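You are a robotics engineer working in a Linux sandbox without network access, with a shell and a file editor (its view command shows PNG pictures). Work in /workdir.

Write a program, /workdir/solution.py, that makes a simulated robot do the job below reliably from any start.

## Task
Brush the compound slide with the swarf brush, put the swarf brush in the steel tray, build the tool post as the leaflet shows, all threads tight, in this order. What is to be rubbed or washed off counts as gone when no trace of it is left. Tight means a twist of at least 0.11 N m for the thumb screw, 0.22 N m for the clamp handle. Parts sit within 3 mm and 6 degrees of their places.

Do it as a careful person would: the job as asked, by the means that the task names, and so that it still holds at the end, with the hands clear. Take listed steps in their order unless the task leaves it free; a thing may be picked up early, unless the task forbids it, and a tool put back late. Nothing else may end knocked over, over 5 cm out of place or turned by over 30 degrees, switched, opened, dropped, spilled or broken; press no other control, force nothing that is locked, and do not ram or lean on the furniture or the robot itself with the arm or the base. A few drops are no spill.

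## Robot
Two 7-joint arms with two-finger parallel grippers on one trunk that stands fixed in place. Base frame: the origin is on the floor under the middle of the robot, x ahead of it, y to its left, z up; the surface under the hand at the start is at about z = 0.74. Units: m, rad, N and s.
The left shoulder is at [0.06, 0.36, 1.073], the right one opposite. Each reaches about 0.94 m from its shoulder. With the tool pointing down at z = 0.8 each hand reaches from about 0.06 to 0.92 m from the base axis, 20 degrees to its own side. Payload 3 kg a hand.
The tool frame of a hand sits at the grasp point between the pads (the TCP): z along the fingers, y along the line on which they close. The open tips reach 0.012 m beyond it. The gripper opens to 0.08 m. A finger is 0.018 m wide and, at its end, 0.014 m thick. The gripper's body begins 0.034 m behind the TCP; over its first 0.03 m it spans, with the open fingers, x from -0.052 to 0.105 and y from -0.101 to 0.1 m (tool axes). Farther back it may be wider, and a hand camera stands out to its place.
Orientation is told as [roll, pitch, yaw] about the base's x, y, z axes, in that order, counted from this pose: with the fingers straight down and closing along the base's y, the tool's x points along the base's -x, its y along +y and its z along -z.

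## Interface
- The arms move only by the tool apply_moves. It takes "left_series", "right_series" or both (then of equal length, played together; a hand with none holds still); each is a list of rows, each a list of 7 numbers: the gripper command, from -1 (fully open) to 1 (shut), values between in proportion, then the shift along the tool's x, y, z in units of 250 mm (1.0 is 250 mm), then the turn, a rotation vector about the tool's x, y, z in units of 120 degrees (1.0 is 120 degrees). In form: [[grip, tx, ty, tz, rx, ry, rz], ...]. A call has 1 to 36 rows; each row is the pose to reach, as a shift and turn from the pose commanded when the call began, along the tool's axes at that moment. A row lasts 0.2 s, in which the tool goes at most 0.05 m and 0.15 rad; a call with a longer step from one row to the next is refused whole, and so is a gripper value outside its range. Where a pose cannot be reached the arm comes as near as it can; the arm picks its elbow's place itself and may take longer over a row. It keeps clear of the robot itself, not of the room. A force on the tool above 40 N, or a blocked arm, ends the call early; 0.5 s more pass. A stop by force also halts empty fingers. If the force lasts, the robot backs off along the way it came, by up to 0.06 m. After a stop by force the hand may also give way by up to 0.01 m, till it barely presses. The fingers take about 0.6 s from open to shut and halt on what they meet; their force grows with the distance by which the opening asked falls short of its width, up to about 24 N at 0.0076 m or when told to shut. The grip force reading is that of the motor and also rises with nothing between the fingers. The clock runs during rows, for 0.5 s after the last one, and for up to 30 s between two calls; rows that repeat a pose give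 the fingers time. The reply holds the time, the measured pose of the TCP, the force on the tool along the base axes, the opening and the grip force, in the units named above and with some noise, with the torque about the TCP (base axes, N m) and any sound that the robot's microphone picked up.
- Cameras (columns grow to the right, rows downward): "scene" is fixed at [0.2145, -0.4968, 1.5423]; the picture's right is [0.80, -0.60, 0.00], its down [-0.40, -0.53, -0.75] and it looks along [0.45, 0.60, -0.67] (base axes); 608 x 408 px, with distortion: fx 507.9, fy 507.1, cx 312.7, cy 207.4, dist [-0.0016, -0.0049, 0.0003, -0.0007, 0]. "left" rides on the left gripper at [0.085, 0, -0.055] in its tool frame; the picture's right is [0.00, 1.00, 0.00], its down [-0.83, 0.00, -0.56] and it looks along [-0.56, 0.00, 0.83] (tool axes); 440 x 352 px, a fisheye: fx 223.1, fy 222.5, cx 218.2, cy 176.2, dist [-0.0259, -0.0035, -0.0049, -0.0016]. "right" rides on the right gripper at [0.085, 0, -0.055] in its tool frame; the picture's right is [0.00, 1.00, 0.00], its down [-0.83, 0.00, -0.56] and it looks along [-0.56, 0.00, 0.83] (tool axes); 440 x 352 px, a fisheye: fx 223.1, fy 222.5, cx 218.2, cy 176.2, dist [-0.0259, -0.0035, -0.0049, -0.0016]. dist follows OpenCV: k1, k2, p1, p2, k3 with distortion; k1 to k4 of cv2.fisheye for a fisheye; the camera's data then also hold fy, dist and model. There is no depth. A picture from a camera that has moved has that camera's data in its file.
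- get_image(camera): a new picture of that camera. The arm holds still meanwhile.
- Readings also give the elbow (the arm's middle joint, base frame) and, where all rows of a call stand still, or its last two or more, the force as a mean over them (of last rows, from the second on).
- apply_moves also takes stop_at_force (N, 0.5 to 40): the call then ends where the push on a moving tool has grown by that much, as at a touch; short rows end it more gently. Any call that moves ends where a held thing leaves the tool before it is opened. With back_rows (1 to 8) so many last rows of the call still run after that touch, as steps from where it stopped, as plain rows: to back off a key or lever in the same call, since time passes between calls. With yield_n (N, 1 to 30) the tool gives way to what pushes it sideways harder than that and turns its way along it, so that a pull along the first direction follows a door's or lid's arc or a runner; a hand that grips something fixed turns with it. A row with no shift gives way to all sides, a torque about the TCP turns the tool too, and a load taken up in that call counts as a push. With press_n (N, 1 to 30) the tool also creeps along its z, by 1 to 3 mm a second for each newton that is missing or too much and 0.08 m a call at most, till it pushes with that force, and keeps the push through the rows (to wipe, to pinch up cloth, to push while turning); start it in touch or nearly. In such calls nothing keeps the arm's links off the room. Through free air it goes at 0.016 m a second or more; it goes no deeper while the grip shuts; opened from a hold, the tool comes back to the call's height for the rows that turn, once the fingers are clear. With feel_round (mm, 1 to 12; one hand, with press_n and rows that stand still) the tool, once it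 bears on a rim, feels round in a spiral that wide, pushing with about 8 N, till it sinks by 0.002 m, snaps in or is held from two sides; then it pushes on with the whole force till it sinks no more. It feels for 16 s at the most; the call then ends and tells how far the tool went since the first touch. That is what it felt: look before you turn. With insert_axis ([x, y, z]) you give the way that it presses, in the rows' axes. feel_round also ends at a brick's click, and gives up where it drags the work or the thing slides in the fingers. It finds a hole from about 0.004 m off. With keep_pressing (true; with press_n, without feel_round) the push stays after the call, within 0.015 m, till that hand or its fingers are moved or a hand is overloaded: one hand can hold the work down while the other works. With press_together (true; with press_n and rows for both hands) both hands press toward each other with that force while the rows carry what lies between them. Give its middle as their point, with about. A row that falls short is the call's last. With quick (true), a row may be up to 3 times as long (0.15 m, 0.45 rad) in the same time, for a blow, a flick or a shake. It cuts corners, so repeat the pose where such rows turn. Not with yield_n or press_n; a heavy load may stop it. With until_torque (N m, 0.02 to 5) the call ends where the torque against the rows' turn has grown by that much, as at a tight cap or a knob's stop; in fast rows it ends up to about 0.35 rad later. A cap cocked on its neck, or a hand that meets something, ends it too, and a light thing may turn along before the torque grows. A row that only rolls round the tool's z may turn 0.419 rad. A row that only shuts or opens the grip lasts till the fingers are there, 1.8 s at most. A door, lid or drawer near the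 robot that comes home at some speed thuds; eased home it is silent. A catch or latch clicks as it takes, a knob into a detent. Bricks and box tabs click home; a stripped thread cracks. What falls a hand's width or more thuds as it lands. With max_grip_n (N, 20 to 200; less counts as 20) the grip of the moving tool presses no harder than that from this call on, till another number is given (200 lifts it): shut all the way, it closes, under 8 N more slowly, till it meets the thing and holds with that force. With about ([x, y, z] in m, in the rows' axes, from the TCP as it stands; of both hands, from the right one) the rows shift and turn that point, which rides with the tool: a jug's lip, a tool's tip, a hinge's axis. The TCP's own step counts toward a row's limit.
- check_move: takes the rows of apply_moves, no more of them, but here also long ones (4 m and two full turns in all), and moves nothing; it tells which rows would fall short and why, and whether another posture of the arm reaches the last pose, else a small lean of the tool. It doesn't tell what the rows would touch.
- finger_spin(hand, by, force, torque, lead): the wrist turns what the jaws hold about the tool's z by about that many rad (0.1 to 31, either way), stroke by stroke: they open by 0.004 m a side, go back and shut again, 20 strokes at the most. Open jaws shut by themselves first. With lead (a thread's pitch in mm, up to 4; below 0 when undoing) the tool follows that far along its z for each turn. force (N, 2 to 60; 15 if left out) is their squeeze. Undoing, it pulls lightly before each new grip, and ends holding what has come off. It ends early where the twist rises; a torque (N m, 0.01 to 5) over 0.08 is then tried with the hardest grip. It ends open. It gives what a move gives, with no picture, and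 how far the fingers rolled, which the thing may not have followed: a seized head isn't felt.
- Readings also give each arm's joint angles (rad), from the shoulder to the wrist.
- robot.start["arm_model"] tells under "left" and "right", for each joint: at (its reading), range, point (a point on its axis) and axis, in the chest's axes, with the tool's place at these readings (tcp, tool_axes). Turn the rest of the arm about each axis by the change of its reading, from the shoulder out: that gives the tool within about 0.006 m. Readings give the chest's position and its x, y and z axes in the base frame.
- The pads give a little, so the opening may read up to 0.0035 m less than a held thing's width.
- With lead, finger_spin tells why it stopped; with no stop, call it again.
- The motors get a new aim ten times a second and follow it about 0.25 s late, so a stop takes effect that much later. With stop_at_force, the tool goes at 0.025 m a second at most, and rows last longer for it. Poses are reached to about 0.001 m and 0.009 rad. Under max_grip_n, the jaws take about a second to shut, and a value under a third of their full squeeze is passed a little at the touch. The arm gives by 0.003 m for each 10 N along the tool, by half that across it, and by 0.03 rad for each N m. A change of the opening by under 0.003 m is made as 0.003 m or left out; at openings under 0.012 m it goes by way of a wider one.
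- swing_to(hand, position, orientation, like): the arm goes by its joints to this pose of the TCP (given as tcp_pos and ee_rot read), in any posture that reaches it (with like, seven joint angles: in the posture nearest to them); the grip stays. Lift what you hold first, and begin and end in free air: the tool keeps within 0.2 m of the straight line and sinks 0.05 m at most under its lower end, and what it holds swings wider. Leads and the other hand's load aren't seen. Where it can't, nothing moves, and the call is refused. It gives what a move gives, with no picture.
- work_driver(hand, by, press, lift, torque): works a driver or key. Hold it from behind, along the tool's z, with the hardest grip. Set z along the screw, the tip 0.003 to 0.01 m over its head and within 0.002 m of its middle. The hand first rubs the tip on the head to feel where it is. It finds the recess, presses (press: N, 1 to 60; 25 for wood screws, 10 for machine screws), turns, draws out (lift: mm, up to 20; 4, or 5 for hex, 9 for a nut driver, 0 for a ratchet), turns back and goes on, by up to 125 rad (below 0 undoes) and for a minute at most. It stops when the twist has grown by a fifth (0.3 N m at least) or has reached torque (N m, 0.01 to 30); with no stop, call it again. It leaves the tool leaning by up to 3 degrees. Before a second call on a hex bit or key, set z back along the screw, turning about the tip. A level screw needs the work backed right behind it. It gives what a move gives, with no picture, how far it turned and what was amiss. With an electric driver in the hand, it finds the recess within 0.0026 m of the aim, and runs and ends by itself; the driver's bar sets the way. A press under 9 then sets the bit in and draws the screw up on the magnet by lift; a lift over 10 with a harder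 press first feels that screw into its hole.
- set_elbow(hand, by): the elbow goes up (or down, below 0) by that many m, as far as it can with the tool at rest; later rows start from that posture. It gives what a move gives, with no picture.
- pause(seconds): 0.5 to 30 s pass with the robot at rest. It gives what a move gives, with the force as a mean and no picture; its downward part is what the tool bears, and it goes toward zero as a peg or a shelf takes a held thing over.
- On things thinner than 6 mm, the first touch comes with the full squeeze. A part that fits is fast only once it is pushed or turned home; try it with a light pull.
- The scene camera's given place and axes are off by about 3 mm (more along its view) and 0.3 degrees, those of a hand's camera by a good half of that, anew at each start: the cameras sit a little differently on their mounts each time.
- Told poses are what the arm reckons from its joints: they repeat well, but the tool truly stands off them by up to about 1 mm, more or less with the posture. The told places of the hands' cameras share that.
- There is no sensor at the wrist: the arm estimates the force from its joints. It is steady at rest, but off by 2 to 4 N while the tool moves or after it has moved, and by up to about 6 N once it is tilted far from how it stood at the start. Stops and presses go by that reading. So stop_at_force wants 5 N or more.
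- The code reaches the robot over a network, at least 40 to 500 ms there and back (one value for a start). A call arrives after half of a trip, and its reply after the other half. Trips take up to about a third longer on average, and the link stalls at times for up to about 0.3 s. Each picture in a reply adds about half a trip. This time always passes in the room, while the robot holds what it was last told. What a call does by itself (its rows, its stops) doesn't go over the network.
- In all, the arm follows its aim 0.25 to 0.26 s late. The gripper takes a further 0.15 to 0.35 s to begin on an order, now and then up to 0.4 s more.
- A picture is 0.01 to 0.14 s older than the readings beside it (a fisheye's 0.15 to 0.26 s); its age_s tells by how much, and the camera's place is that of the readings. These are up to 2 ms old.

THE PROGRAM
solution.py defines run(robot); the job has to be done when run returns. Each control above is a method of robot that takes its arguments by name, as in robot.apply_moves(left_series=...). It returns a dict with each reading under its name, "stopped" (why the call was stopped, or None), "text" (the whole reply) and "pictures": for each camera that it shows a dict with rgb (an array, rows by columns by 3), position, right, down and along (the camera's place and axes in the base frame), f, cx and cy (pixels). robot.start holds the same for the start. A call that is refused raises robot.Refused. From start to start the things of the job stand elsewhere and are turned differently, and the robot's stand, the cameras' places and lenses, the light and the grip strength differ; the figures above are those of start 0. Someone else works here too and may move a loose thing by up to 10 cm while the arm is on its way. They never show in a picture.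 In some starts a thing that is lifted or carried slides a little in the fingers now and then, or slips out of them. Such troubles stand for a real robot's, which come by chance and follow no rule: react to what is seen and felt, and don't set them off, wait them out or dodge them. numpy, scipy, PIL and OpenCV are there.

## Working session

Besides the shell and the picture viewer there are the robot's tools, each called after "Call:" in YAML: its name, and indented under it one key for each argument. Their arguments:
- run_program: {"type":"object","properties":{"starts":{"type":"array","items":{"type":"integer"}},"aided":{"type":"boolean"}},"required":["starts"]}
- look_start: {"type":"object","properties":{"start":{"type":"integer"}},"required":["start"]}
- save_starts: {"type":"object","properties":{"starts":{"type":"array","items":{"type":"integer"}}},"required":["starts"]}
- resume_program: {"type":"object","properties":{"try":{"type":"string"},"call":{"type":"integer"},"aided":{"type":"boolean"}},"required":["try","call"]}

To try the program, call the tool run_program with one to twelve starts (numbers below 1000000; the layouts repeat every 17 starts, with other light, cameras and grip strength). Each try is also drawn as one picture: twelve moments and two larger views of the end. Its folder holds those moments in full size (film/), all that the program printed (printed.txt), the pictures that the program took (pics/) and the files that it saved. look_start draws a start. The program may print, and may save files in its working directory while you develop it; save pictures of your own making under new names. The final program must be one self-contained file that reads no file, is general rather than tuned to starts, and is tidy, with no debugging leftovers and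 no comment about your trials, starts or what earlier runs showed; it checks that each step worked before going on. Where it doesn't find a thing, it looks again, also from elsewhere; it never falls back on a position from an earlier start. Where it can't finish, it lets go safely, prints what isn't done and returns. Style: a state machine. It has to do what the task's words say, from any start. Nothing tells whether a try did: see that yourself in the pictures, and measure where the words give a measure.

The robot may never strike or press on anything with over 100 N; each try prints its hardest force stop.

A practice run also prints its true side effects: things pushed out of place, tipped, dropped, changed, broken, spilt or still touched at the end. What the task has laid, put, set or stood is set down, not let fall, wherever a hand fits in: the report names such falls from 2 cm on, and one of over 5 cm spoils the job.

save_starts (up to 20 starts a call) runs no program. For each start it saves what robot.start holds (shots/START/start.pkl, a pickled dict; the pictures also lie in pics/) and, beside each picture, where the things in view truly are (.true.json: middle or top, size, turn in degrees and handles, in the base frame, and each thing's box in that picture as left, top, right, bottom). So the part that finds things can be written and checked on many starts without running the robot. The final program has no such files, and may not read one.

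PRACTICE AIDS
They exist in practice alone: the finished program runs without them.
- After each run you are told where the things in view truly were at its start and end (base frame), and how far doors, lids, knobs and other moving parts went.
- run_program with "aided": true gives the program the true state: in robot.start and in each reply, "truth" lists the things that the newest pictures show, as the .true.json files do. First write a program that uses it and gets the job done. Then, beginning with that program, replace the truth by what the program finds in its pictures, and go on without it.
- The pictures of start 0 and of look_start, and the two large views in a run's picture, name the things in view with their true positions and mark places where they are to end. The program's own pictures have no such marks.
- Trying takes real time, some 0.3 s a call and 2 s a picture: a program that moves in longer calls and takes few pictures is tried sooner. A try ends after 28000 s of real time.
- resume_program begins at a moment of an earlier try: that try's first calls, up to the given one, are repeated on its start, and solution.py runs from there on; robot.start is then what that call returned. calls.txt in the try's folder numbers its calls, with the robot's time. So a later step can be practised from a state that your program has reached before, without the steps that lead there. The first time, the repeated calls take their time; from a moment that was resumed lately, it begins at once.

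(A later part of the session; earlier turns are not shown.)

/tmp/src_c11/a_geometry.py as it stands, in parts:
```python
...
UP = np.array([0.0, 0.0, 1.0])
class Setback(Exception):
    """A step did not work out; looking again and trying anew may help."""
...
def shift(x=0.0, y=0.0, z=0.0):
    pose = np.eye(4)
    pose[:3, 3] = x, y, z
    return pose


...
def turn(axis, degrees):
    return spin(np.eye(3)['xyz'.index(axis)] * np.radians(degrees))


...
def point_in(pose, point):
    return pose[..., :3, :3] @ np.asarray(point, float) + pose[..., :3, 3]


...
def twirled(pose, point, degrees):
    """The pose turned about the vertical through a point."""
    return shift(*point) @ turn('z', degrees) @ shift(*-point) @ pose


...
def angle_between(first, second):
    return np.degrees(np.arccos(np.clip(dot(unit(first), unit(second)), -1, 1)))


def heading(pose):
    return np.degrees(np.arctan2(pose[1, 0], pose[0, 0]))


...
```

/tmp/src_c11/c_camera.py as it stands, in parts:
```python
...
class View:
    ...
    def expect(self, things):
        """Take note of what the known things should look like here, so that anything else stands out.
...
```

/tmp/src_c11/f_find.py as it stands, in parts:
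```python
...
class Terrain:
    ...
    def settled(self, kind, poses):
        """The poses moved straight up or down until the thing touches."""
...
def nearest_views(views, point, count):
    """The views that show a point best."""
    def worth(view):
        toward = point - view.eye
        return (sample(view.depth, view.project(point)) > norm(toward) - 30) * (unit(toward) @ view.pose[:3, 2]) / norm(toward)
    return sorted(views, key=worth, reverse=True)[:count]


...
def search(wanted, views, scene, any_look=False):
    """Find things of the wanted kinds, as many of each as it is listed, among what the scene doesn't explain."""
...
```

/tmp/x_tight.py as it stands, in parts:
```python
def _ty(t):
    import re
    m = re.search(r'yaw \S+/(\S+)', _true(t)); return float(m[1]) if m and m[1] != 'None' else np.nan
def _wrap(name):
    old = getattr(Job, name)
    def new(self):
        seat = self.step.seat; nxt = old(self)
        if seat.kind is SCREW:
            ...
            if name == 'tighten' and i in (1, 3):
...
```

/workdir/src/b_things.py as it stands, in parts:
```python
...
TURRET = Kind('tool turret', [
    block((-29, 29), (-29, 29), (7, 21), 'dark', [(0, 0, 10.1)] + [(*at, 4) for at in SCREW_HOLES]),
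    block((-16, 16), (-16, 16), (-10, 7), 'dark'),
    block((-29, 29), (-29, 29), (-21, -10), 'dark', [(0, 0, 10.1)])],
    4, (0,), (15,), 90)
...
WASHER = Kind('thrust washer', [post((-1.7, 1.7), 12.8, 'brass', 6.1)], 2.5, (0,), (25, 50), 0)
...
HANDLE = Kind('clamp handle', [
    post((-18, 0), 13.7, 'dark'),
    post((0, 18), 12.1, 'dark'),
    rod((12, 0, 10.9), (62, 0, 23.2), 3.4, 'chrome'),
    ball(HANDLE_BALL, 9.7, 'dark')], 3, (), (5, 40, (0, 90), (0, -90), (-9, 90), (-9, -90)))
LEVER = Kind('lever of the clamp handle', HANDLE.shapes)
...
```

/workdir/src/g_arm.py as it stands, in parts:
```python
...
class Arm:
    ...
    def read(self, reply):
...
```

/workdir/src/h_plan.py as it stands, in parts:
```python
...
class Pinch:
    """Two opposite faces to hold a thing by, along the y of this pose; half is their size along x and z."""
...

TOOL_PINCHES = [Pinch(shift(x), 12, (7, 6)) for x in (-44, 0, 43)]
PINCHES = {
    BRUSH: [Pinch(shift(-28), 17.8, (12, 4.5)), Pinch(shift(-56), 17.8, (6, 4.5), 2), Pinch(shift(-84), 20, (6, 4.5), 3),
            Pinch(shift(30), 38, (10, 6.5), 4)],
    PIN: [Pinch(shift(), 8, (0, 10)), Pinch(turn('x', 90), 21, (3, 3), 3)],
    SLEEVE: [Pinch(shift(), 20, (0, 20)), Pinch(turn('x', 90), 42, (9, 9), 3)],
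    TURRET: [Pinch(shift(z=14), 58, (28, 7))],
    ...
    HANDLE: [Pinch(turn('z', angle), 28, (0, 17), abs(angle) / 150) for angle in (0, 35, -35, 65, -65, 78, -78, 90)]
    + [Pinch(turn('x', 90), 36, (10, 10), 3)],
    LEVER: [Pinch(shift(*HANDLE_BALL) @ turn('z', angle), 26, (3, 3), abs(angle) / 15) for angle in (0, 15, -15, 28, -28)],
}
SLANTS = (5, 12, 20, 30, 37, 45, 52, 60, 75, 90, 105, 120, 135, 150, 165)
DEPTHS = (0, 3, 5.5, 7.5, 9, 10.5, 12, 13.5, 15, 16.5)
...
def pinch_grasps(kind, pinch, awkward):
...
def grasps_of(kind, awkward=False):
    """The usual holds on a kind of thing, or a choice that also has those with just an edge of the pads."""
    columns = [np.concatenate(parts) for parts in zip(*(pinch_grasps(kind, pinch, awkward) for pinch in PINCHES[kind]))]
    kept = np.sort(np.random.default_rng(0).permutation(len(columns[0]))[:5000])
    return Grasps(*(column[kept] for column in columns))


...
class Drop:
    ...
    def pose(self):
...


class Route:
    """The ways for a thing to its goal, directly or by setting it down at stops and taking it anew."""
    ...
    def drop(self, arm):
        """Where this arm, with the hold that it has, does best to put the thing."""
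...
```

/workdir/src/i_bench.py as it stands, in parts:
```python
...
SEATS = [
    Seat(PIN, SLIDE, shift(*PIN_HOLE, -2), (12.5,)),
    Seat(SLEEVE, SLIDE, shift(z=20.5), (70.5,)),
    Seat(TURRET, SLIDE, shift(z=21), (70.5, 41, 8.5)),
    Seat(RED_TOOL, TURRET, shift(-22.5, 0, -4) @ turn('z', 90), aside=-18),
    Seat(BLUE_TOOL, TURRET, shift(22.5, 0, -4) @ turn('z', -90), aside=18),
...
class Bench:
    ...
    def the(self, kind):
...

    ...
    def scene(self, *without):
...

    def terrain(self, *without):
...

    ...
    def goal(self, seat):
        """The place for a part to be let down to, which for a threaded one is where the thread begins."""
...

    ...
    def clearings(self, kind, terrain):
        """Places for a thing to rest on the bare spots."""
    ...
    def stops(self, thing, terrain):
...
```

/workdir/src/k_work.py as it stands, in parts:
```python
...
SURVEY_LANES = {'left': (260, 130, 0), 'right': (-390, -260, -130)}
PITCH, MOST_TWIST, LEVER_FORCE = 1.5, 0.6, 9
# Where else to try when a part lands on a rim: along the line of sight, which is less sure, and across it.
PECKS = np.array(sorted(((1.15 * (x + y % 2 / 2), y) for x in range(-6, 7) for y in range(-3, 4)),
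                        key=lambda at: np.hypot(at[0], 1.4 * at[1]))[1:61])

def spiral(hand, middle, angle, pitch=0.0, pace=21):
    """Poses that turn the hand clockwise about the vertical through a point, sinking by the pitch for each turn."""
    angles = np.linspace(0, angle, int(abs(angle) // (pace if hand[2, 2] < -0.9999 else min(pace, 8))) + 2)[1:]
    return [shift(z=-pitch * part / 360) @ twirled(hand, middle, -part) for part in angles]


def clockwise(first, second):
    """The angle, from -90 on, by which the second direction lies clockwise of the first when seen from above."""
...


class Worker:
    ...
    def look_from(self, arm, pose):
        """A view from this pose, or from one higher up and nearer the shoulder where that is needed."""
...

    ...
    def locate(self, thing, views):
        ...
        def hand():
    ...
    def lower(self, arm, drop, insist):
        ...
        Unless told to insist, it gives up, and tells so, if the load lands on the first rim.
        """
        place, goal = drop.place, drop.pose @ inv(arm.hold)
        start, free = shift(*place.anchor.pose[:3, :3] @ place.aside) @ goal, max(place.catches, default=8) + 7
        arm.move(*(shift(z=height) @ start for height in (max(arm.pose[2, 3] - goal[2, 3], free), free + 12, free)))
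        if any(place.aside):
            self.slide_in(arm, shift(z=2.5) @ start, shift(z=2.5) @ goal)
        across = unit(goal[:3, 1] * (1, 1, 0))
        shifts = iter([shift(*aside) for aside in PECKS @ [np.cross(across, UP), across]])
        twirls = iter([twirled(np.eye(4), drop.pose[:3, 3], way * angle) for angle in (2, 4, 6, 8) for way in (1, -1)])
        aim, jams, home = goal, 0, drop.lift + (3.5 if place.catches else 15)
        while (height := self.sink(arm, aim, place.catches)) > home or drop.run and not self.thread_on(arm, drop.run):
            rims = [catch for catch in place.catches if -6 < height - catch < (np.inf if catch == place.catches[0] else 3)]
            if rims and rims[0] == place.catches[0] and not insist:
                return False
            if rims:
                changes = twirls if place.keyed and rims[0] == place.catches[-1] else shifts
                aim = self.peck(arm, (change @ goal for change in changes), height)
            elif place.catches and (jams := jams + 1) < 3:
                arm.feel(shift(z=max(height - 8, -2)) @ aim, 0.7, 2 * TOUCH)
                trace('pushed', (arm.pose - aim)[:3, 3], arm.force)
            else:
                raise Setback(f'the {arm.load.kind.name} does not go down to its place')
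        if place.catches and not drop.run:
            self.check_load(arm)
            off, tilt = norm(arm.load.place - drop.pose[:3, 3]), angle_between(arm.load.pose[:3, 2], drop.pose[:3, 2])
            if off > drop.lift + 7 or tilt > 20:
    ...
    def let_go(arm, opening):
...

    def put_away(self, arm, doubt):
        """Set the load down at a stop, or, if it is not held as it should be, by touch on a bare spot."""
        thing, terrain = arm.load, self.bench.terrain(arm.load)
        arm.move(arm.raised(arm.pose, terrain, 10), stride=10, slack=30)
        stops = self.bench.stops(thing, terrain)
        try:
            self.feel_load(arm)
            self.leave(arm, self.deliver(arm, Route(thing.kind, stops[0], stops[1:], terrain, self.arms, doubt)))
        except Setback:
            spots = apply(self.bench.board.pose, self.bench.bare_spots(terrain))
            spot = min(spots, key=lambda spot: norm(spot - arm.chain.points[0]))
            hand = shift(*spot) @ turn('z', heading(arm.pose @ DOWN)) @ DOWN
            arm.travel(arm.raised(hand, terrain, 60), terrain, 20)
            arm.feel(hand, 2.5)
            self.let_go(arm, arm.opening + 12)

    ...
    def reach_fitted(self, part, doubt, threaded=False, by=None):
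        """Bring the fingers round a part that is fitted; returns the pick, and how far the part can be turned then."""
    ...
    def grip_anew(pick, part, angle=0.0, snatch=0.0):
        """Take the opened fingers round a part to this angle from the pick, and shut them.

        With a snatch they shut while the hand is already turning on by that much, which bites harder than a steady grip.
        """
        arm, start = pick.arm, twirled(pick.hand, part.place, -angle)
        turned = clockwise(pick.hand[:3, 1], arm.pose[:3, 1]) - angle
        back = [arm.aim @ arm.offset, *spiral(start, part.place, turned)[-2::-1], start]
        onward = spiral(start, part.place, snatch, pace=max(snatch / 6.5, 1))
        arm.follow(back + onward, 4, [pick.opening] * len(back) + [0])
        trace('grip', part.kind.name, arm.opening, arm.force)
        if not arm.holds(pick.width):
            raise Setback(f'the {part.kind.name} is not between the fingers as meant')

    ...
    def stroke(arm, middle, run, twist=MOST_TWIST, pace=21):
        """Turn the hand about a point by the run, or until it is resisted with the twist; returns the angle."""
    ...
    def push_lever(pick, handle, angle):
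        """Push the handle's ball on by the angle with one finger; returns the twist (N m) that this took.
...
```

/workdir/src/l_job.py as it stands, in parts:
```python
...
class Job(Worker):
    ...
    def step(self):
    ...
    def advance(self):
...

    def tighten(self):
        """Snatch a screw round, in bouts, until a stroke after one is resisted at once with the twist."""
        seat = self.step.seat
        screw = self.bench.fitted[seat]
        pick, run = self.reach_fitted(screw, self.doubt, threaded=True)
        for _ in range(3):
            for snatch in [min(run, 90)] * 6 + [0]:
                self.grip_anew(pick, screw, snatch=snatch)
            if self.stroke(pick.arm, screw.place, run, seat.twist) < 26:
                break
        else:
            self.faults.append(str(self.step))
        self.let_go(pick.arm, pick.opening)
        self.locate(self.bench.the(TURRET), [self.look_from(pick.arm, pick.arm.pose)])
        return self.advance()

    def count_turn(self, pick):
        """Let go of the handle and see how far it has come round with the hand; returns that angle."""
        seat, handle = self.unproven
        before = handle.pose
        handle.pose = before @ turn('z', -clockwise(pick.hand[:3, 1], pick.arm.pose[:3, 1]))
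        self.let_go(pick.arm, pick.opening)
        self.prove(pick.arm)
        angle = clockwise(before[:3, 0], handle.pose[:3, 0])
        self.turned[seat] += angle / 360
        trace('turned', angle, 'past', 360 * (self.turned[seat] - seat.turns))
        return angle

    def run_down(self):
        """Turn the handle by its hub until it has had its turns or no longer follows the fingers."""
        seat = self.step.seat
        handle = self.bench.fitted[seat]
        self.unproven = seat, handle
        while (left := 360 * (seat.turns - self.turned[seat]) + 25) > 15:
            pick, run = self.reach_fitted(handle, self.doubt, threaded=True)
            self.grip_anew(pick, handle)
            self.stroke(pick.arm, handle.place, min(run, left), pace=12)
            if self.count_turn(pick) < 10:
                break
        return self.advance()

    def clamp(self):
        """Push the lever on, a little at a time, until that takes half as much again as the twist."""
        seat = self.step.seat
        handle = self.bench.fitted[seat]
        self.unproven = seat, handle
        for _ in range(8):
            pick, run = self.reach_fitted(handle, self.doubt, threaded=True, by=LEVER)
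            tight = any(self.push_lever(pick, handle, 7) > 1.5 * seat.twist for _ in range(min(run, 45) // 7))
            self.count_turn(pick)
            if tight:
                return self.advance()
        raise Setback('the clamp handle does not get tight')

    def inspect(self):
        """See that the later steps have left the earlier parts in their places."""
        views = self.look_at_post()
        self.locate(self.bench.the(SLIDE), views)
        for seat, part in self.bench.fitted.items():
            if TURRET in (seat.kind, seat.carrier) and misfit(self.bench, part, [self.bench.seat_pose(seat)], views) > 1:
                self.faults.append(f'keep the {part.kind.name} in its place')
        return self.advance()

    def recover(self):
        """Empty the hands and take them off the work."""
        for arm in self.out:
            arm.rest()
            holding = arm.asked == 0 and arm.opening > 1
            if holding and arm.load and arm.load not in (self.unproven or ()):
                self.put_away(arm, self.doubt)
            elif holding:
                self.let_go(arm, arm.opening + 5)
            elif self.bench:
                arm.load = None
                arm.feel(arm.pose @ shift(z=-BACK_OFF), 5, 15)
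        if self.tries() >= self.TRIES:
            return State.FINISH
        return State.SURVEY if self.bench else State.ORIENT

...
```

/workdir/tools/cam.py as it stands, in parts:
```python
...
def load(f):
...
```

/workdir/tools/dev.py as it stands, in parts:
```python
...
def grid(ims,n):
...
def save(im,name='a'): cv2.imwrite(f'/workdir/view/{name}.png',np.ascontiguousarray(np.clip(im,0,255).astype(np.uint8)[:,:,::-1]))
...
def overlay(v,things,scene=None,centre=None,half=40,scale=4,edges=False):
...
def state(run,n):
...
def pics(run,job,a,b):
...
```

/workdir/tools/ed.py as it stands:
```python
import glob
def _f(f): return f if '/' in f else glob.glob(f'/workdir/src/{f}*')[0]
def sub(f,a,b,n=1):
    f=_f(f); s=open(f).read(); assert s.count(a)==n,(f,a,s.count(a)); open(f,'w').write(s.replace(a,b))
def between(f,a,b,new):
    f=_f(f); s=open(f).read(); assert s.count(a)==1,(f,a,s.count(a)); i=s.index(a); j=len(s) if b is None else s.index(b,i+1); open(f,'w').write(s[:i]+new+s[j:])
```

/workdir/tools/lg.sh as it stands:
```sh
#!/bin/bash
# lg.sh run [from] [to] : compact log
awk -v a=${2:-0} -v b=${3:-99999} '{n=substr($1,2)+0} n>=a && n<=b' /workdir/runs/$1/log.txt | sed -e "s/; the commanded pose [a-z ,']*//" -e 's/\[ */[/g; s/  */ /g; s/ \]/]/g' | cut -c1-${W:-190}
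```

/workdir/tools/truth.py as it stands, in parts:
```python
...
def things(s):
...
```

View /workdir/runs/036_start74/film.png

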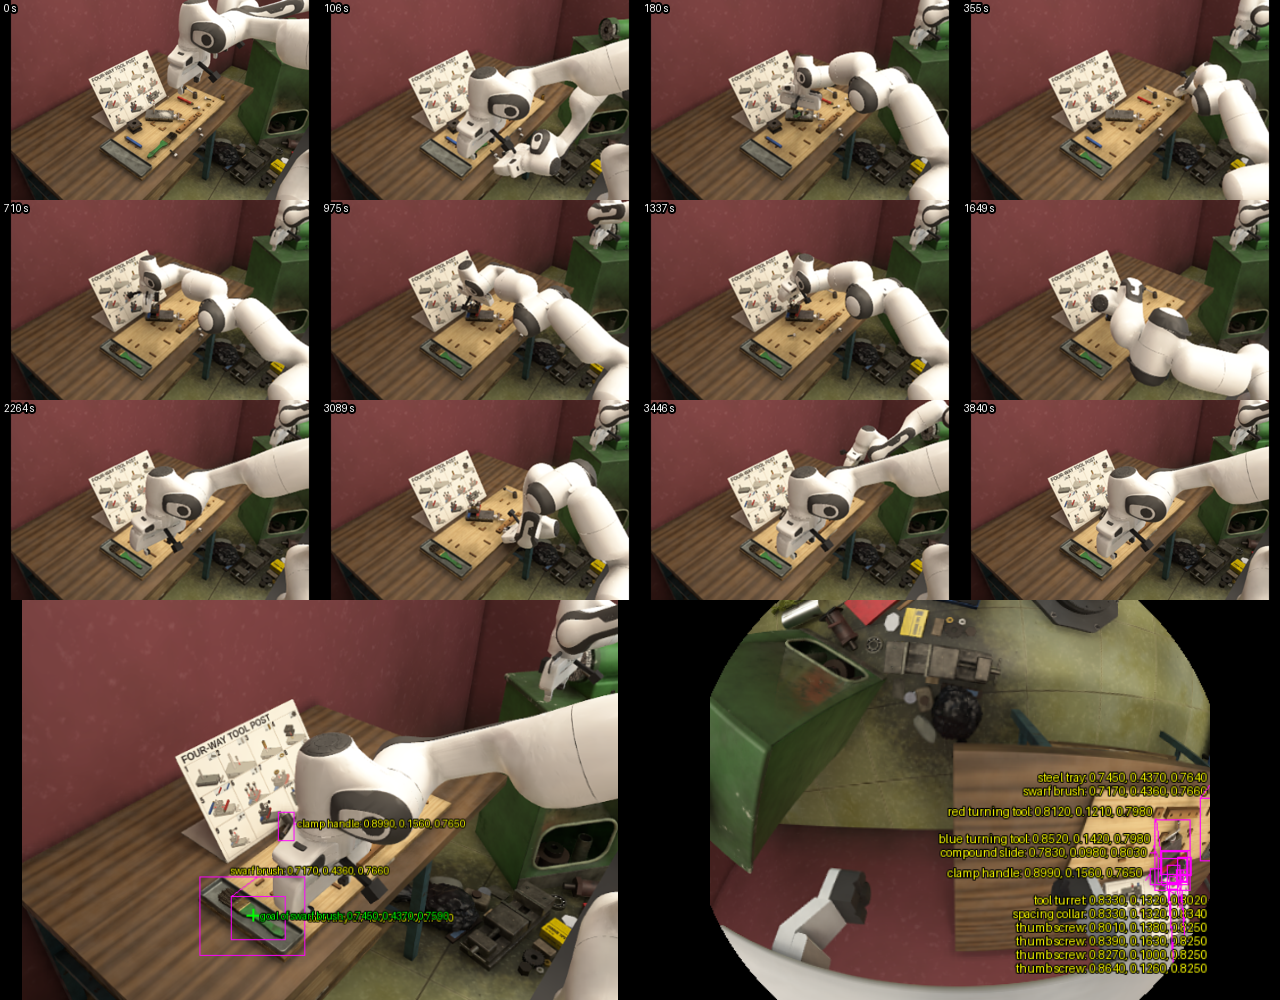

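```bash
cd /workdir; export OMP_NUM_THREADS=1 OPENBLAS_NUM_THREADS=1; (python3 tools/mc.py 12 900 > /tmp/mc12.txt 2>&1 &) ; W=170 tools/lg.sh 036_start74 1468 1700 | grep "clamp handle" | grep -v "====\|SETB" | head -12; cat src/f*.py; cat > /tmp/v7.py <<'EOF'
exec(open('/workdir/tools/dev.py').read())
j=state('036_start74',1536); b=j.bench; vs=pics('036_start74',j,1502,1536); h=b.the(HANDLE); print(h.pose)
vs=nearest_views(vs,h.place,4)
save(grid([overlay(v,[h],b.scene(),h.place,55,3) for v in vs],4))
EOF
python3 /tmp/v7.py
```

```text
[1468 3334s] confirm clamp handle 0.43 0.35 [-1.11 -0.06 -0.8 0.65 2.51 -0.72]
[1468 3334s] truth clamp handle err [-10.5 -4.1 -3.3] tilt 95/133 yaw 129/104.0 z 0.765 
[1468 3334s] found 14 missing ['clamp handle']
[1536 3512s] confirm clamp handle 0.42 0.37 [0.29 0.49 -3.22 5.31 -10.81 -1.71]
[1536 3512s] truth clamp handle err [-9.6 -4.1 -7.] tilt 93/133 yaw 130/104.0 z 0.765 
[1571 3609s] confirm clamp handle 0.32 -0.27 [-2.25 -0.68 -2.79 7.32 -0.44 -1.53]
[1571 3609s] truth clamp handle err [-20.3 -13.9 9.6] tilt 39/133 yaw -67/104.0 z 0.765 
[1604 3702s] confirm clamp handle 0.47 0.29 [0.12 -0.03 -2.5 -3.26 9.09 -0.44]
[1604 3702s] truth clamp handle err [1.1 0.3 -0.6] tilt 81/133 yaw 98/104.0 z 0.765 
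[1639 3799s] confirm clamp handle 0.45 0.29 [0.61 0.68 -1.65 3.19 -3.93 0.5]
[1639 3799s] truth clamp handle err [1.5 0.9 -1.4] tilt 85/133 yaw 98/104.0 z 0.765 


# ---------------------------------------------------------------- finding things

class Terrain:
    """The height of the things' tops over each square millimetre round a middle point."""
    HALF = np.array([350, 700])

    def __init__(self, middle, things):
        self.corner = np.round(middle[:2]) - self.HALF
        self.top = np.zeros(2 * self.HALF, np.float32)
        self.widened = {0: self.top}
        for shape in (shape for thing in things for shape in thing.shapes()):
            corners = shape.corners()[:, :2] - self.corner
            low, high = (np.clip(c, 0, 2 * self.HALF).astype(int) for c in (corners.min(0), corners.max(0) + 1))
            top = self.top[low[0]:high[0], low[1]:high[1]]
            if shape.form == 'block' and min(shape.half[:2]) > 100 and shape.pose[2, 2] > 0.9999:
                outline = cv2.convexHull(np.int32(np.round(corners - low)[:, ::-1]))
                np.maximum(top, cv2.fillConvexPoly(top * 0, outline, shape.pose[2, 3] + shape.half[2]), out=top)
            elif top.size:
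                starts = np.dstack([*np.mgrid[low[0]:high[0], low[1]:high[1]], np.full(top.shape, 2000.0)])
                near, far = shape.span(starts + (*self.corner, 0), -UP)
                np.maximum(top, np.where(near < far, 2000 - near, 0), out=top)

    def height(self, points, margin=0):
        """The highest top within the margin of each point."""
        if margin not in self.widened:
            disc = np.hypot(*np.mgrid[-margin:margin + 1, -margin:margin + 1]) <= margin + 0.3
            self.widened[margin] = cv2.dilate(self.top, disc.astype(np.uint8))
        cells = np.clip(points[..., :2] - self.corner + 0.5, 0, 2 * self.HALF - 1).astype(int)
        return self.widened[margin][cells[..., 0], cells[..., 1]]

    def settled(self, kind, poses):
        """The poses moved straight up or down until the thing touches."""
        solid = kind.skin[0][kind.skin[2] != 'shade']
        points = apply(poses, solid[thinned(len(solid), 250)])
        poses = poses.copy()
        poses[:, 2, 3] += (self.height(points) - points[..., 2]).max(1)
        return poses


def thinned(count, most):
    return np.random.default_rng(0).permutation(count)[:most]


def nearest_views(views, point, count):
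    """The views that show a point best."""
    def worth(view):
        toward = point - view.eye
        return (sample(view.depth, view.project(point)) > norm(toward) - 30) * (unit(toward) @ view.pose[:3, 2]) / norm(toward)
    return sorted(views, key=worth, reverse=True)[:count]


def support(kind, poses, views, detail=10):
    """For each pose: the area in mm2 that speaks for it less that against it, and the area in sight.

    Bright steel shows as such only where it mirrors the room; where it mirrors the table it hardly stands out.
    """
    chosen = thinned(len(kind.skin[0]), int(detail * max(kind.radius, 40)))
    points, normals, looks = (column[chosen] for column in kind.skin)
    patches = norm(normals) * len(kind.skin[0]) / len(chosen)
    points, normals = apply(poses, points), unit(normals) @ np.swapaxes(poses[:, :3, :3], 1, 2)
    weights = np.array([norm(view.eye - points[0, 0]) ** -2 for view in views])
    gained, shown = 0, 0
    for view, weight in zip(views, weights / weights.sum()):
        back = unit(view.eye - points)
        facing = np.maximum(dot(normals, back), 0)
        pixels, dim = view.project(points), 2 * facing * normals[..., 2] < back[..., 2]
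        areas = weight * patches * facing * (sample(view.depth, pixels) > norm(points - view.eye) - 6)
        for look in np.unique(looks):
            here = looks == look
            values = sample(view.evidence(look), pixels[:, here])
            if look == 'chrome':
                values = np.where(dim[:, here], sample(view.evidence('mirror'), pixels[:, here]), values)
            gained = gained + (areas[:, here] * values).sum(1)
        shown = shown + areas.sum(1)
    return gained, shown


class Spots:
    """Places just over the table top where several views agree on a look that was not expected."""

    def __init__(self, views, terrain, board):
        xs, ys = np.mgrid[-196:200:2.0, -500:500:2.0]
        self.floor = apply(board.pose, np.dstack([xs, ys, 0 * xs]))
        self.floor[..., 2] = terrain.height(self.floor)
        self.layers = []
        for height in (4, 11, 22, 42):
            points, sights = self.floor + height * UP, []
            for view in views:
                close = np.nonzero(norm(points - view.eye) < 330)
                pixels, reach = view.project(points[close]), norm(points[close] - view.eye)
                sights.append((view, close, pixels, (sample(view.depth, pixels) > reach - 6) * (200 / reach) ** 2))
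            self.layers.append(sights)

    def best(self, shape, look):
        """The middles of the patches of this shape's size that have most of the look."""
        maps = []
        for sights in self.layers:
            gained, weight = np.zeros((2, *self.floor.shape[:2]), np.float32)
            for view, close, pixels, weights in sights:
                gained[close] += weights * sample(view.evidence(look), pixels)
                weight[close] += weights
            maps.append(ndimage.gaussian_filter((gained - 0.3) / (weight + 0.3), 0.2 * np.median(shape.half)))
        merit, spots = np.max(maps, 0) + 0.65, []
        for _ in range({'chrome': 10, 'odd': 10, 'dark': 3, 'brass': 4}.get(look, 1)):
            spot = self.floor[np.unravel_index(merit.argmax(), merit.shape)]
            peak = merit.max()
            if peak <= 0:
                break
            for _ in range(5):
                around = norm((self.floor - spot)[..., :2]) < max(1.2 * shape.half.max(), 10)
                weights = np.maximum(merit[around] - peak / 2, 1e-6)
                spot = weights @ self.floor[around] / weights.sum()
            merit[around] = 0
            spots.append(spot)
        return spots


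def tilted(tilt):
    about_y, about_x = tilt if isinstance(tilt, tuple) else (tilt, 0)
    return turn('y', about_y) @ turn('x', about_x)


def orientations(kind):
    """All the ways that a thing may lie, about 15 degrees apart."""
    poses = []
    for tilt in (*kind.rests, *kind.leans):
        upright = tilt in (0, 180)
        headings = np.arange(0, (kind.repeat or 1) if upright else 360, 10 if kind.radius > 45 else 15)
        poses += [turn('z', angle) @ tilted(tilt) for angle in headings]
    return np.array(poses)


def climb(kind, pose, views, terrain, stride):
    """A pose near this one that the views speak for more."""
    moves = [(x, y, 0, 0, 0, z) for x, y, z in itertools.product((0, -1, 1), repeat=3)]
    if kind.leans:
        moves += [(x * way, y * way, 0, y, -x, 0) for x, y, _ in circle(1, 0.8) for way in (-0.5, 0, 0.5)]
    moves = np.array(moves) * np.repeat([1, 1.5 / kind.radius], 3)
    step = stride
    for _ in range(12):
        poses = np.array([nudged(pose, move * step) for move in moves])
        poses = terrain.settled(kind, poses) if terrain else poses
        best = np.argmax(support(kind, poses, views, 3.75)[0])
        pose, step = poses[best], step if best else step / 2
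        if step < stride / 5:
            break
    return pose


def guesses(kind, shape, spot, views, terrain):
    """The few most likely poses of a thing, one shape of which shows at this spot."""
    stride = 1.2 * kind.spacing
    turned = orientations(kind) @ shift(*-shape.pose[:3, 3])
    reach = range(-1, 2) if len(turned) > 60 else range(-2, 3)
    poses = np.array([shift(*spot + (stride * x, stride * y, 0)) @ turned for x in reach for y in reach])
    poses = terrain.settled(kind, poses.reshape(-1, 4, 4))
    poses = poses[np.argsort(-support(kind, poses, views, 2)[0])]
    chosen = []
    while len(poses) and len(chosen) < 3:
        chosen.append(climb(kind, poses[0], views, terrain, stride / 1.5))
        axis = 2 if kind.repeat == 0 else 0
        poses = poses[angle_between(poses[:, :3, axis], poses[0, :3, axis]) > 28]
    return np.array(chosen)


def level_out(thing, terrain):
    """Put a thing that nearly rests flat on what is under it exactly so; tell whether it does."""
    kind, axis = thing.kind, thing.pose[:3, 2]
    tilt = angle_between(axis, UP)
    tilts = [*kind.rests, *(180 - rest for rest in kind.rests if kind in REVERSIBLE)]
    for rest in tilts:
        if abs(tilt - rest) < min(250 / kind.radius, 15) and (kind is not SCREW or abs(tilt - rest) < 6):
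            pose = nudged(thing.pose, np.r_[0, 0, 0, unit(np.cross(UP, axis)) * np.radians(rest - tilt)])
            points = apply(pose, np.concatenate([kind.creases[:, 0], kind.skin[0]]))
            lowest = points[:, 2].min()
            floors = terrain.height(points[points[:, 2] < lowest + 0.7])
            floor = floors[np.argmin(np.abs(floors - lowest))]
            if abs(floor - lowest) < 3 and np.mean(np.abs(floors - floor) < 1) > 0.3:
                thing.pose = shift(z=floor - lowest) @ pose
                return True
    return False


def stand_up(thing, board):
    """Put a round thing that is nearly upright on one of its stands exactly so; tell whether it is."""
    axis = thing.pose[:3, 2] * (np.sign(thing.pose[2, 2]) if thing.kind in REVERSIBLE else 1)
    for stand in STANDS.get(thing.kind, []) if thing.kind.repeat == 0 and angle_between(axis, UP) < 12 else []:
        off = point_in(board.pose, stand[:3, 3]) - thing.place
        if norm(off) < 3.5:
            thing.pose = nudged(thing.pose, np.r_[0, 0, off[2], np.cross(axis, UP)])
            return True
    return False


def touch_down(thing, board):
    """Put the lowest point of a leaning thing on the board or the table, if it is nearly so; returns that point."""
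    points = apply(thing.pose, np.concatenate([thing.kind.creases[:, 0], thing.kind.skin[0]]))
    foot = points[points[:, 2].argmin()]
    gap = min(foot[2] - board.place[2] - (0, TABLE_TOP), key=abs)
    if thing.kind.leans and abs(gap) < 4:
        thing.pose = shift(z=-gap) @ thing.pose
        return shift(*foot - gap * UP)
    return None


def refine(thing, views, scene, terrain, reaches=(5, 3, 2)):
    """Fit a loose thing to the views; returns how well the edges and the colours bear it out."""
    tilting = 0.6 if thing.kind.leans else 0.04
    outlined = fit({thing: FREE * (1, 1, 0.3, tilting, tilting, 1)}, views, scene, reaches)
    if stand_up(thing, scene[0]) or level_out(thing, terrain):
        outlined = fit({thing: LEVEL}, views, scene, (3, 2))
    elif (foot := touch_down(thing, scene[0])) is not None:
        outlined = fit({thing: pivoting(thing, foot, (8, 8, 0.2, 0.15, 0.15, 0.3))}, views, scene, (3, 2))
    return outlined, *coloured(thing, views)


def coloured(thing, views):
    """The area that speaks for the thing by its colours, and what share that is of the area in sight."""
    (gained,), (shown,) = support(thing.kind, thing.pose[None], views)
    return gained, gained / (shown + 1)


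def convincing(outlined, share):
    return outlined > 0.5 and share > 0 and outlined + 0.5 * share > 0.67


def overlap(first, second):
    points = np.vstack([apply(first.pose, first.kind.skin[0]), [shape.pose[:3, 3] for shape in first.shapes()]])
    return min(shape.distance(points).min() for shape in second.shapes()) < -2


def on_stand(kind, stand, views):
    """The most likely pose of a thing that is on this stand."""
    poses = stand @ np.array([turn('z', angle) for angle in np.arange(0, kind.repeat or 1, 5)])
    return poses[[np.argmax(support(kind, poses, views)[0])]]


def search(wanted, views, scene, any_look=False):
    """Find things of the wanted kinds, as many of each as it is listed, among what the scene doesn't explain."""
    for view in views:
        view.expect(scene)
    board = scene[0]
    terrain = Terrain(board.place, scene)
    bare = Terrain(board.place, [Thing(Kind('board', BOARD.shapes[:1] + TABLE.shapes), board.pose)])
    spots, offers = Spots(views, terrain, board), []
    for kind in dict.fromkeys(wanted):
        ground = bare if kind.radius > 130 else terrain
        leads = [(shape, spot) for shape in kind.shapes if shape is kind.shapes[0] or shape.form == 'ball'
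                 for spot in spots.best(shape, 'odd' if any_look else shape.look)]
        leads += [(None, board.pose @ stand) for stand in STANDS.get(kind, [])]
        for shape, lead in leads:
            best_views = nearest_views(views, lead + 10 * UP if shape else lead[:3, 3], 5)
            poses = guesses(kind, shape, lead, best_views[:3], ground) if shape else on_stand(kind, lead, best_views)
            gained = support(kind, poses, best_views)[0]
            for pose in poses[gained > max(0.5 * gained.max(), 0)]:
                thing = Thing(kind, pose)
                outlined, gained, share = refine(thing, best_views, scene, terrain, (14, 9, 5, 3, 2) if kind.radius > 100 else (5, 3, 2))
                offered(thing, outlined, gained, share)
                if convincing(outlined, share):
                    offers.append((gained / share * (share + 0.2) * (outlined - 0.3) ** 2, thing))
    found, missing = [], list(wanted)
    for _, thing in sorted(offers, key=lambda offer: -offer[0]):
        if thing.kind in missing and not any(overlap(thing, other) or overlap(other, thing) for other in found):
            found.append(thing)
            missing.remove(thing.kind)
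    return found


def best_rectangle(views, shade, face, poses):
    """The pose at which a block's upper face has most of a shade within its rim, as against just outside it."""
    points, _, first, second = face.creases(45).transpose(1, 0, 2)
    upper = np.maximum(first @ face.pose[:3, 2], second @ face.pose[:3, 2]) > 0.9
    points, outward = points[upper], (first + second - face.pose[:3, 2])[upper]
    contrast = 0
    for view in views:
        image = cv2.GaussianBlur(view.rgb @ np.float32(shade), (0, 0), 2.5)
        inner, outer = (sample(image, view.project(apply(poses, points + side * outward))) for side in (-14, 14))
        contrast = contrast + np.clip(inner - outer, -20, 60).mean(1)
    return poses[np.argmax(contrast)], contrast.max() / len(views)


def spread_over(xs, ys, height, headings):
    places = np.array([shift(x, y, height) for x in xs for y in ys])
    return (places[:, None] @ np.array([turn('z', angle) for angle in headings])).reshape(-1, 4, 4)
[[  0.32   0.94   0.13 869.72]
 [ -0.78   0.34  -0.52 172.08]
 [ -0.53   0.06   0.84 791.08]
 [  0.     0.     0.     1.  ]]Traceback (most recent call last):
  File "/tmp/v7.py", line 3, in <module>
    vs=nearest_views(vs,h.place,4)
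  File "<string>", line 701, in nearest_views
  File "<string>", line 700, in worth
AttributeError: 'View' object has no attribute 'depth'
```

View /workdir/view/a.png

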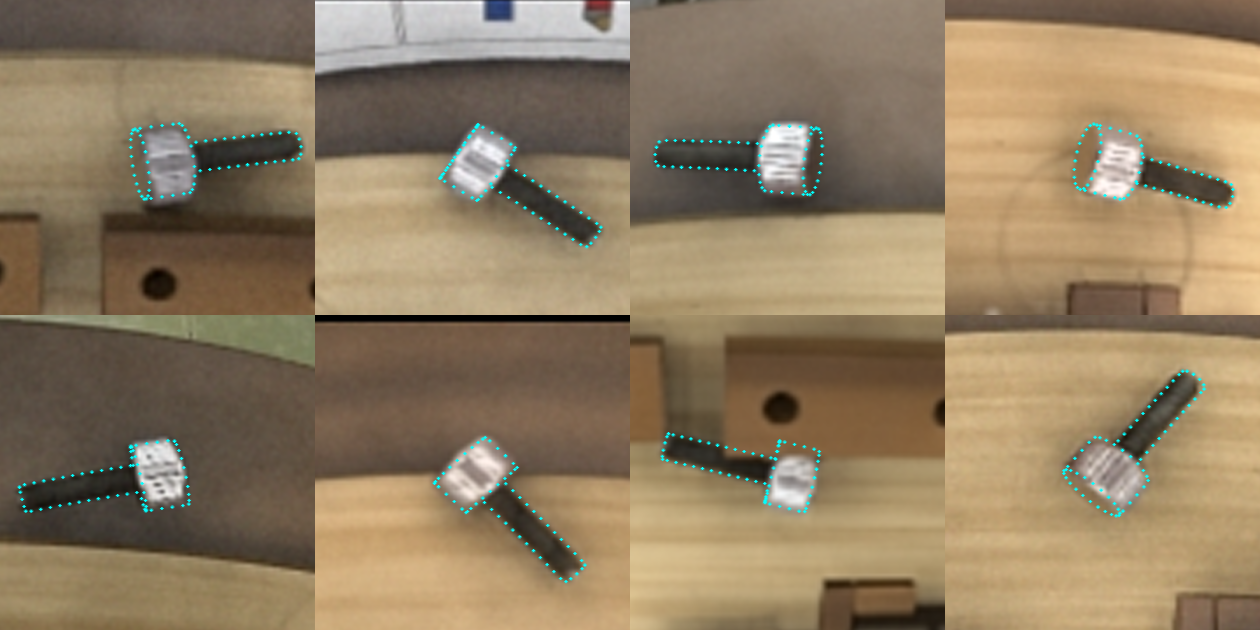

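```bash
cd /workdir; export OMP_NUM_THREADS=1 OPENBLAS_NUM_THREADS=1; cat > /tmp/v7.py <<'EOF'
exec(open('/workdir/tools/dev.py').read())
j=state('036_start74',1604); b=j.bench; vs=pics('036_start74',j,1572,1604); h=b.the(HANDLE); print(h.pose)
for v in vs: v.expect(b.scene(h))
c=np.array([899,156,765.]); vs=nearest_views(vs,c,4)
save(grid([overlay(v,[h],b.scene(),c,50,3) for v in vs],4))
EOF
python3 /tmp/v7.py
```

```text
[[ -0.13  -0.14  -0.98 913.27]
 [  0.99  -0.11  -0.12 124.81]
 [ -0.09  -0.98   0.16 766.07]
 [  0.     0.     0.     1.  ]]
```

View /workdir/view/a.png

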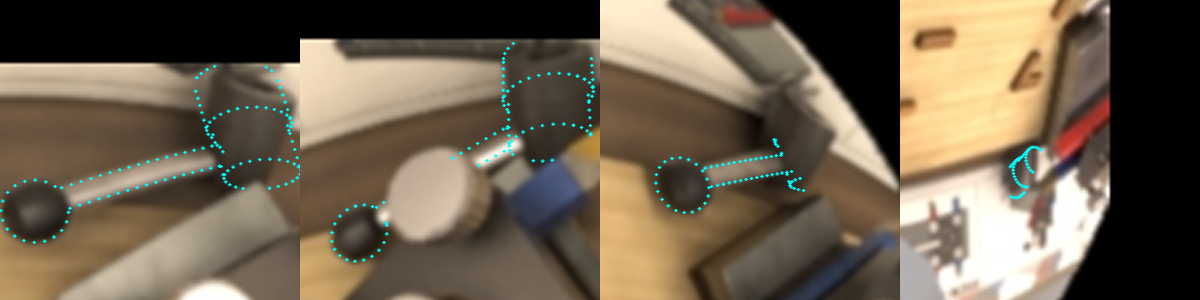

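```bash
cd /workdir; grep -B4 "REL 0 fit" runs/036_start43/log.txt | cut -c1-150; python3 - <<'EOF'
import pickle,numpy as np
f=open('/workdir/runs/036_start43/views.pkl','rb'); last=None
while f.peek(1):
    m=pickle.load(f)
    s=[x for x in m['truth'] if x['name']=='thumb screw' and np.hypot(x['centre'][0]-.749,x['centre'][1]-.059)<.008]
    t=[x for x in m['truth'] if x['name']=='tool turret']
    if m['n']>290:
        cur=(s[0]['yaw'] if s else None, t[0]['yaw'] if t else None)
        if cur!=last and m['n']<700: print(m['n'],cur, (cur[0]-cur[1])%360 if None not in cur else '',end=' | ')
        last=cur
EOF
echo; cat /tmp/mc12.txt | cut -c1-130
```

```text
[237 596s] hold thumb screw points 29 kept 0.4 slid 0.37 [-0.75  0.67  1.87]  opening 16.9
[237 596s]      truth thumb screw err [-0.2 -0.7  0.4] tilt 0/0 yaw 151/140.0 z 0.83 
[241 602s] seat thumb screw 0.69 0.56 [ 0.18  0.15 -0.02 -0.01  0.24 -0.  ]
[241 602s]      truth thumb screw err [-0.1 -0.9 -0.4] tilt 0/0 yaw 91/140.0 z 0.83 
[241 602s] REL 0 fit past 0.0 carrier -90.0
319 (115.0, -92.0) 207.0 | 418 (111.0, -97.0) 208.0 | 510 (112.0, -96.0) 208.0 | 574 (111.0, -97.0) 208.0 | 591 (120.0, -94.0) 214.0 | 615 (121.0, -93.0) 214.0 | 665 (124.0, -90.0) 214.0 | 
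L10 red tool (0, -90) [58, -173, 6] 72  FAIL no way i 7s
L14 centre sleeve 90 [19, -176, 9] -31 r0w42(1)>F>r38w20(1) OK 10s
L1 thumb screw 80.2 [-42, -286, 9] 171 r20w18(0) OK 1s
L1 thrust washer 0 [-107, -234, 2] -113 l0w26(2) OK 0s
L11 red tool (0, 180) [2, -171, 6] 45  FAIL no way i 8s
```

```bash
cd /workdir; cat > /tmp/e13.py <<'EOF'
exec(open('tools/ed.py').read())
between('l','''    def tighten(self):''','''    def count_turn(''','''    def tighten(self):
        """Turn a screw until a stroke is resisted at once with the twist, and then snatch it round some more."""
        seat = self.step.seat
        screw = self.bench.fitted[seat]
        pick, run = self.reach_fitted(screw, self.doubt, threaded=True)
        for _ in range(8):
            self.grip_anew(pick, screw)
            if self.stroke(pick.arm, screw.place, run, seat.twist) < 26:
                break
        else:
            self.faults.append(str(self.step))
        for _ in range(7):
            self.grip_anew(pick, screw, snatch=min(run, 90))
        self.let_go(pick.arm, pick.opening)
        self.locate(self.bench.the(TURRET), [self.look_from(pick.arm, pick.arm.pose)])
        return self.advance()

    def overturn(self, seat):
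        """The angle by which a threaded part has come past its last full turn."""
        return 360 * (self.turned[seat] - seat.turns)

''')
sub('l',"""'past', 360 * (self.turned[seat] - seat.turns))""","""'past', self.overturn(seat))""")
sub('l',"""(left := 360 * (seat.turns - self.turned[seat]) + 25) > 15""","""(left := 25 - self.overturn(seat)) > 15""")
between('l','''    def clamp(self):''','''    def inspect(''','''    def clamp(self):
        """Push the lever on until it is well past its last turn, or goes no further, and takes more than the twist."""
        seat = self.step.seat
        handle = self.bench.fitted[seat]
        self.unproven = seat, handle
        for _ in range(20):
            pick, run = self.reach_fitted(handle, self.doubt, threaded=True, by=LEVER)
            twist = self.push_lever(pick, handle, np.clip(CLAMPING_TURN + 9 - self.overturn(seat), 12, run))
            if (self.count_turn(pick) < 1.5 or self.overturn(seat) > CLAMPING_TURN) and twist > seat.twist:
                return self.advance()
        raise Setback('the clamp handle does not get tight')

''')
sub('k','''PITCH, MOST_TWIST, LEVER_FORCE = 1.5, 0.6, 9''','''PITCH, MOST_TWIST, LEVER_FORCE, CLAMPING_TURN = 1.5, 0.6, 12, 48''')
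sub('k','''        arm, start = pick.arm, twirled(pick.hand, part.place, -angle)
        turned = clockwise(pick.hand[:3, 1], arm.pose[:3, 1]) - angle
        back = [arm.aim @ arm.offset, *spiral(start, part.place, turned)[-2::-1], start]
''','''        arm, start = pick.arm, twirled(pick.hand, part.place, -angle)
        here = arm.aim @ arm.offset
        turned = clockwise(pick.hand[:3, 1], here[:3, 1]) - angle
        back = [here, here, *spiral(start, part.place, turned)[::-1], start]
''')
sub('k','''        shifts = iter([shift(*aside) for aside in PECKS @ [np.cross(across, UP), across]])
''','''        pecks = PECKS[:12] if arm.load.kind in FLIMSY else PECKS
        shifts = iter([shift(*aside) for aside in pecks @ [np.cross(across, UP), across]])
''')
sub('k','''(jams := jams + 1) < 3:''','''(jams := jams + 1) < 5:''')
sub('k','''        stops = self.bench.stops(thing, terrain)
        try:''','''        stops = (self.bench.clearings(thing.kind, terrain) if thing.kind in FLIMSY else []) + self.bench.stops(thing, terrain)
        try:''')
sub('k','''def spiral(hand,''','''# What tilts in the fingers once it has landed on a rim, and is then best laid down flat.
FLIMSY = (WASHER,)


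def spiral(hand,''')
sub('k','''[1:61])


# What tilts''','''[1:61])
# What tilts''')
sub('l','''            elif self.bench:
                arm.load = None
''','''            elif self.bench:
                self.lose_load(arm)
''')
sub('k','''    def put_away(self, arm, doubt):''','''    def lose_load(self, arm):
        """Reckon that what the hand held has fallen straight down, which is where to look for it first."""
        thing, arm.load = arm.load, None
        if thing:
            thing.pose = min(thing.pose, self.bench.terrain(thing).settled(thing.kind, thing.pose[None])[0],
                             key=lambda pose: pose[2, 3])

    def put_away(self, arm, doubt):''')
sub('b','''(5, 40, (0, 90), (0, -90), (-9, 90), (-9, -90)))''','''(5, 40, 165, (0, 90), (0, -90), (-9, 90), (-9, -90), (0, 135), (0, -135)))''')
sub('h','''    + [Pinch(turn('x', 90), 36, (10, 10), 3)],
''','''    + [Pinch(turn('x', 90), 36, (10, 10), 3)]
    + [Pinch(shift(x, 0, 8 + x / 4) @ turn('y', -14) @ turn('x', angle), 7.5, (9, 0), LAST_RESORT + x / 20)
       for x in (32, 46) for angle in range(0, 360, 45)],
''')
sub('h','''TOOL_PINCHES = [''','''LAST_RESORT = 7.0
TOOL_PINCHES = [''')
sub('h','''    columns = [np.concatenate(parts) for parts in zip(*(pinch_grasps(kind, pinch, awkward) for pinch in PINCHES[kind]))]
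''','''    pinches = [pinch for pinch in PINCHES[kind] if awkward or pinch.cost < LAST_RESORT]
    columns = [np.concatenate(parts) for parts in zip(*(pinch_grasps(kind, pinch, awkward) for pinch in pinches))]
''')
sub('h','''a choice that also has those with just an edge of the pads."""''','''a choice that also has the last resorts and those with an edge of the pads."""''')
EOF
python3 /tmp/e13.py && python3 tools/build.py - 0 tools/x_tight.py; sleep 560; grep -c OK /tmp/mc12.txt; grep -v OK /tmp/mc12.txt | cut -c1-130
```

```text
2557 lines
69
L10 red tool (0, -90) [58, -173, 6] 72  FAIL no way i 7s
L11 red tool (0, 180) [2, -171, 6] 45  FAIL no way i 8s
L14 blue tool (0, 180) [42, 143, 6] 36  FAIL no way i 10s
L2 tool turret 180 [27, 159, 21] 110  FAIL no way i 8s
L1 index pin 90 [14, -23, 29] -61 l0w8(0)>F>l0w8(0)>F>l0w8(0)>F>l0w8(0)>F> 43s
L7 red tool (0, 90) [61, -168, 6] -27  FAIL no way i 10s
L3 red tool (0, -90) [56, -165, 6] -41  FAIL no way i 7s
L8 red tool (0, 180) [56, -169, 6] -25  FAIL no way i 9s
L4 spacing collar 0 [96, -23, 7] -147  FAIL no way i 26s
L12 blue tool (0, 90) [38, 177, 6] 87  FAIL no way i 5s
L15 red tool (0, 180) [46, -168, 6] -18  FAIL no way i 7s
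L11 red tool (0, 90) [-18, -145, 6] 138  FAIL no way i 9s
```

```bash
cd /workdir; export OMP_NUM_THREADS=1 OPENBLAS_NUM_THREADS=1; cat > /tmp/v8.py <<'EOF'
exec(open('/workdir/tools/dev.py').read())
nod=lambda *s: np.zeros(s)
g=grasps_of(HANDLE,True); print(Counter(g.widths))
for a,z in ((1400,1435),(1437,1468),(1470,1501),(1572,1604)):
    j=state('036_start74',1604); b=j.bench; vs=pics('036_start74',j,a,z); b.things.remove(b.the(HANDLE))
    t=time.time(); found=search([HANDLE],vs,b.scene()) or search([HANDLE],vs,b.scene(),True); print('search',time.time()-t,len(vs))
    for h in found:
        print(point_in(h.pose,(33,0,9)),angle_between(h.pose[:3,2],UP),heading(h.pose)); b.things.append(h); T=b.terrain(h); goal=b.goal(SEATS[-1])
        try:
            for hop in range(3):
                R=Route(HANDLE,goal,b.stops(h,T),T,j.arms,nod); p=R.pick(h); arm=p.arm; arm.load=h; arm.hold=p.hold; arm.width=p.width; arm.square=True
                d=R.drop(arm); h.pose=d.pose; arm.load=None
                if d.place is goal: break
        except Setback as e: print(e)
EOF
python3 /tmp/v8.py;  grep -c OK /tmp/mc12.txt; grep -v "OK\|tool" /tmp/mc12.txt | cut -c1-130
```

```text
Counter({np.float64(28.0): 2870, np.float64(7.5): 1650, np.float64(36.0): 480})
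search 4.825481176376343 12
[898.7  156.13 769.05] 135.34555883361904 103.26198484885705
no way is found to take the clamp handle
search 5.53233528137207 12
[899.47 156.52 765.01] 128.67123518928486 103.36744224279944
no way is found to take the clamp handle
search 5.120419979095459 12
[889.17 151.45 761.48] 107.43062282648704 128.89943338676562
no way is found to take the clamp handle
search 4.854955673217773 12
[899.12 155.89 765.05] 134.359573772479 104.4174199297121
no way is found to take the clamp handle
90
L1 index pin 90 [14, -23, 29] -61 l0w8(0)>F>l0w8(0)>F>l0w8(0)>F>l0w8(0)>F> 43s
L4 spacing collar 0 [96, -23, 7] -147  FAIL no way i 26s
L11 thrust washer 0 [-25, -50, 2] -5  FAIL no way i 3s
```

```bash
cd /workdir; python3 - <<'EOF'
exec(open('tools/ed.py').read())
sub('h','''    + [Pinch(turn('x', 90), 36, (10, 10), 3)]
    + [Pinch(shift(x, 0, 8 + x / 4) @ turn('y', -14) @ turn('x', angle), 7.5, (9, 0), LAST_RESORT + x / 20)
       for x in (32, 46) for angle in range(0, 360, 45)],
''','''    + [Pinch(turn('x', 90), 36, (10, 10), 3)],
''')
sub('h','''LAST_RESORT = 7.0
''','')
sub('h','''    pinches = [pinch for pinch in PINCHES[kind] if awkward or pinch.cost < LAST_RESORT]
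    columns = [np.concatenate(parts) for parts in zip(*(pinch_grasps(kind, pinch, awkward) for pinch in pinches))]
''','''    columns = [np.concatenate(parts) for parts in zip(*(pinch_grasps(kind, pinch, awkward) for pinch in PINCHES[kind]))]
''')
sub('h','''a choice that also has the last resorts and those with an edge of the pads."""''','''a choice that also has those with just an edge of the pads."""''')
EOF
python3 tools/lint.py; python3 tools/build.py - 0 tools/x_tight.py
```

```text
undefined names set()
unknown attrs {'Refused', 'swing_to', 'get_image', 'apply_moves', 'uniform'}
unused {'__str__', 'tighten', 'orient', 'screw_in', 'inspect', 'recover', 'survey', '_', 'finish', 'clamp', 'secure', 'run_down', 'stow', 'torque'}
long lines [137, 131]
2553 lines
```

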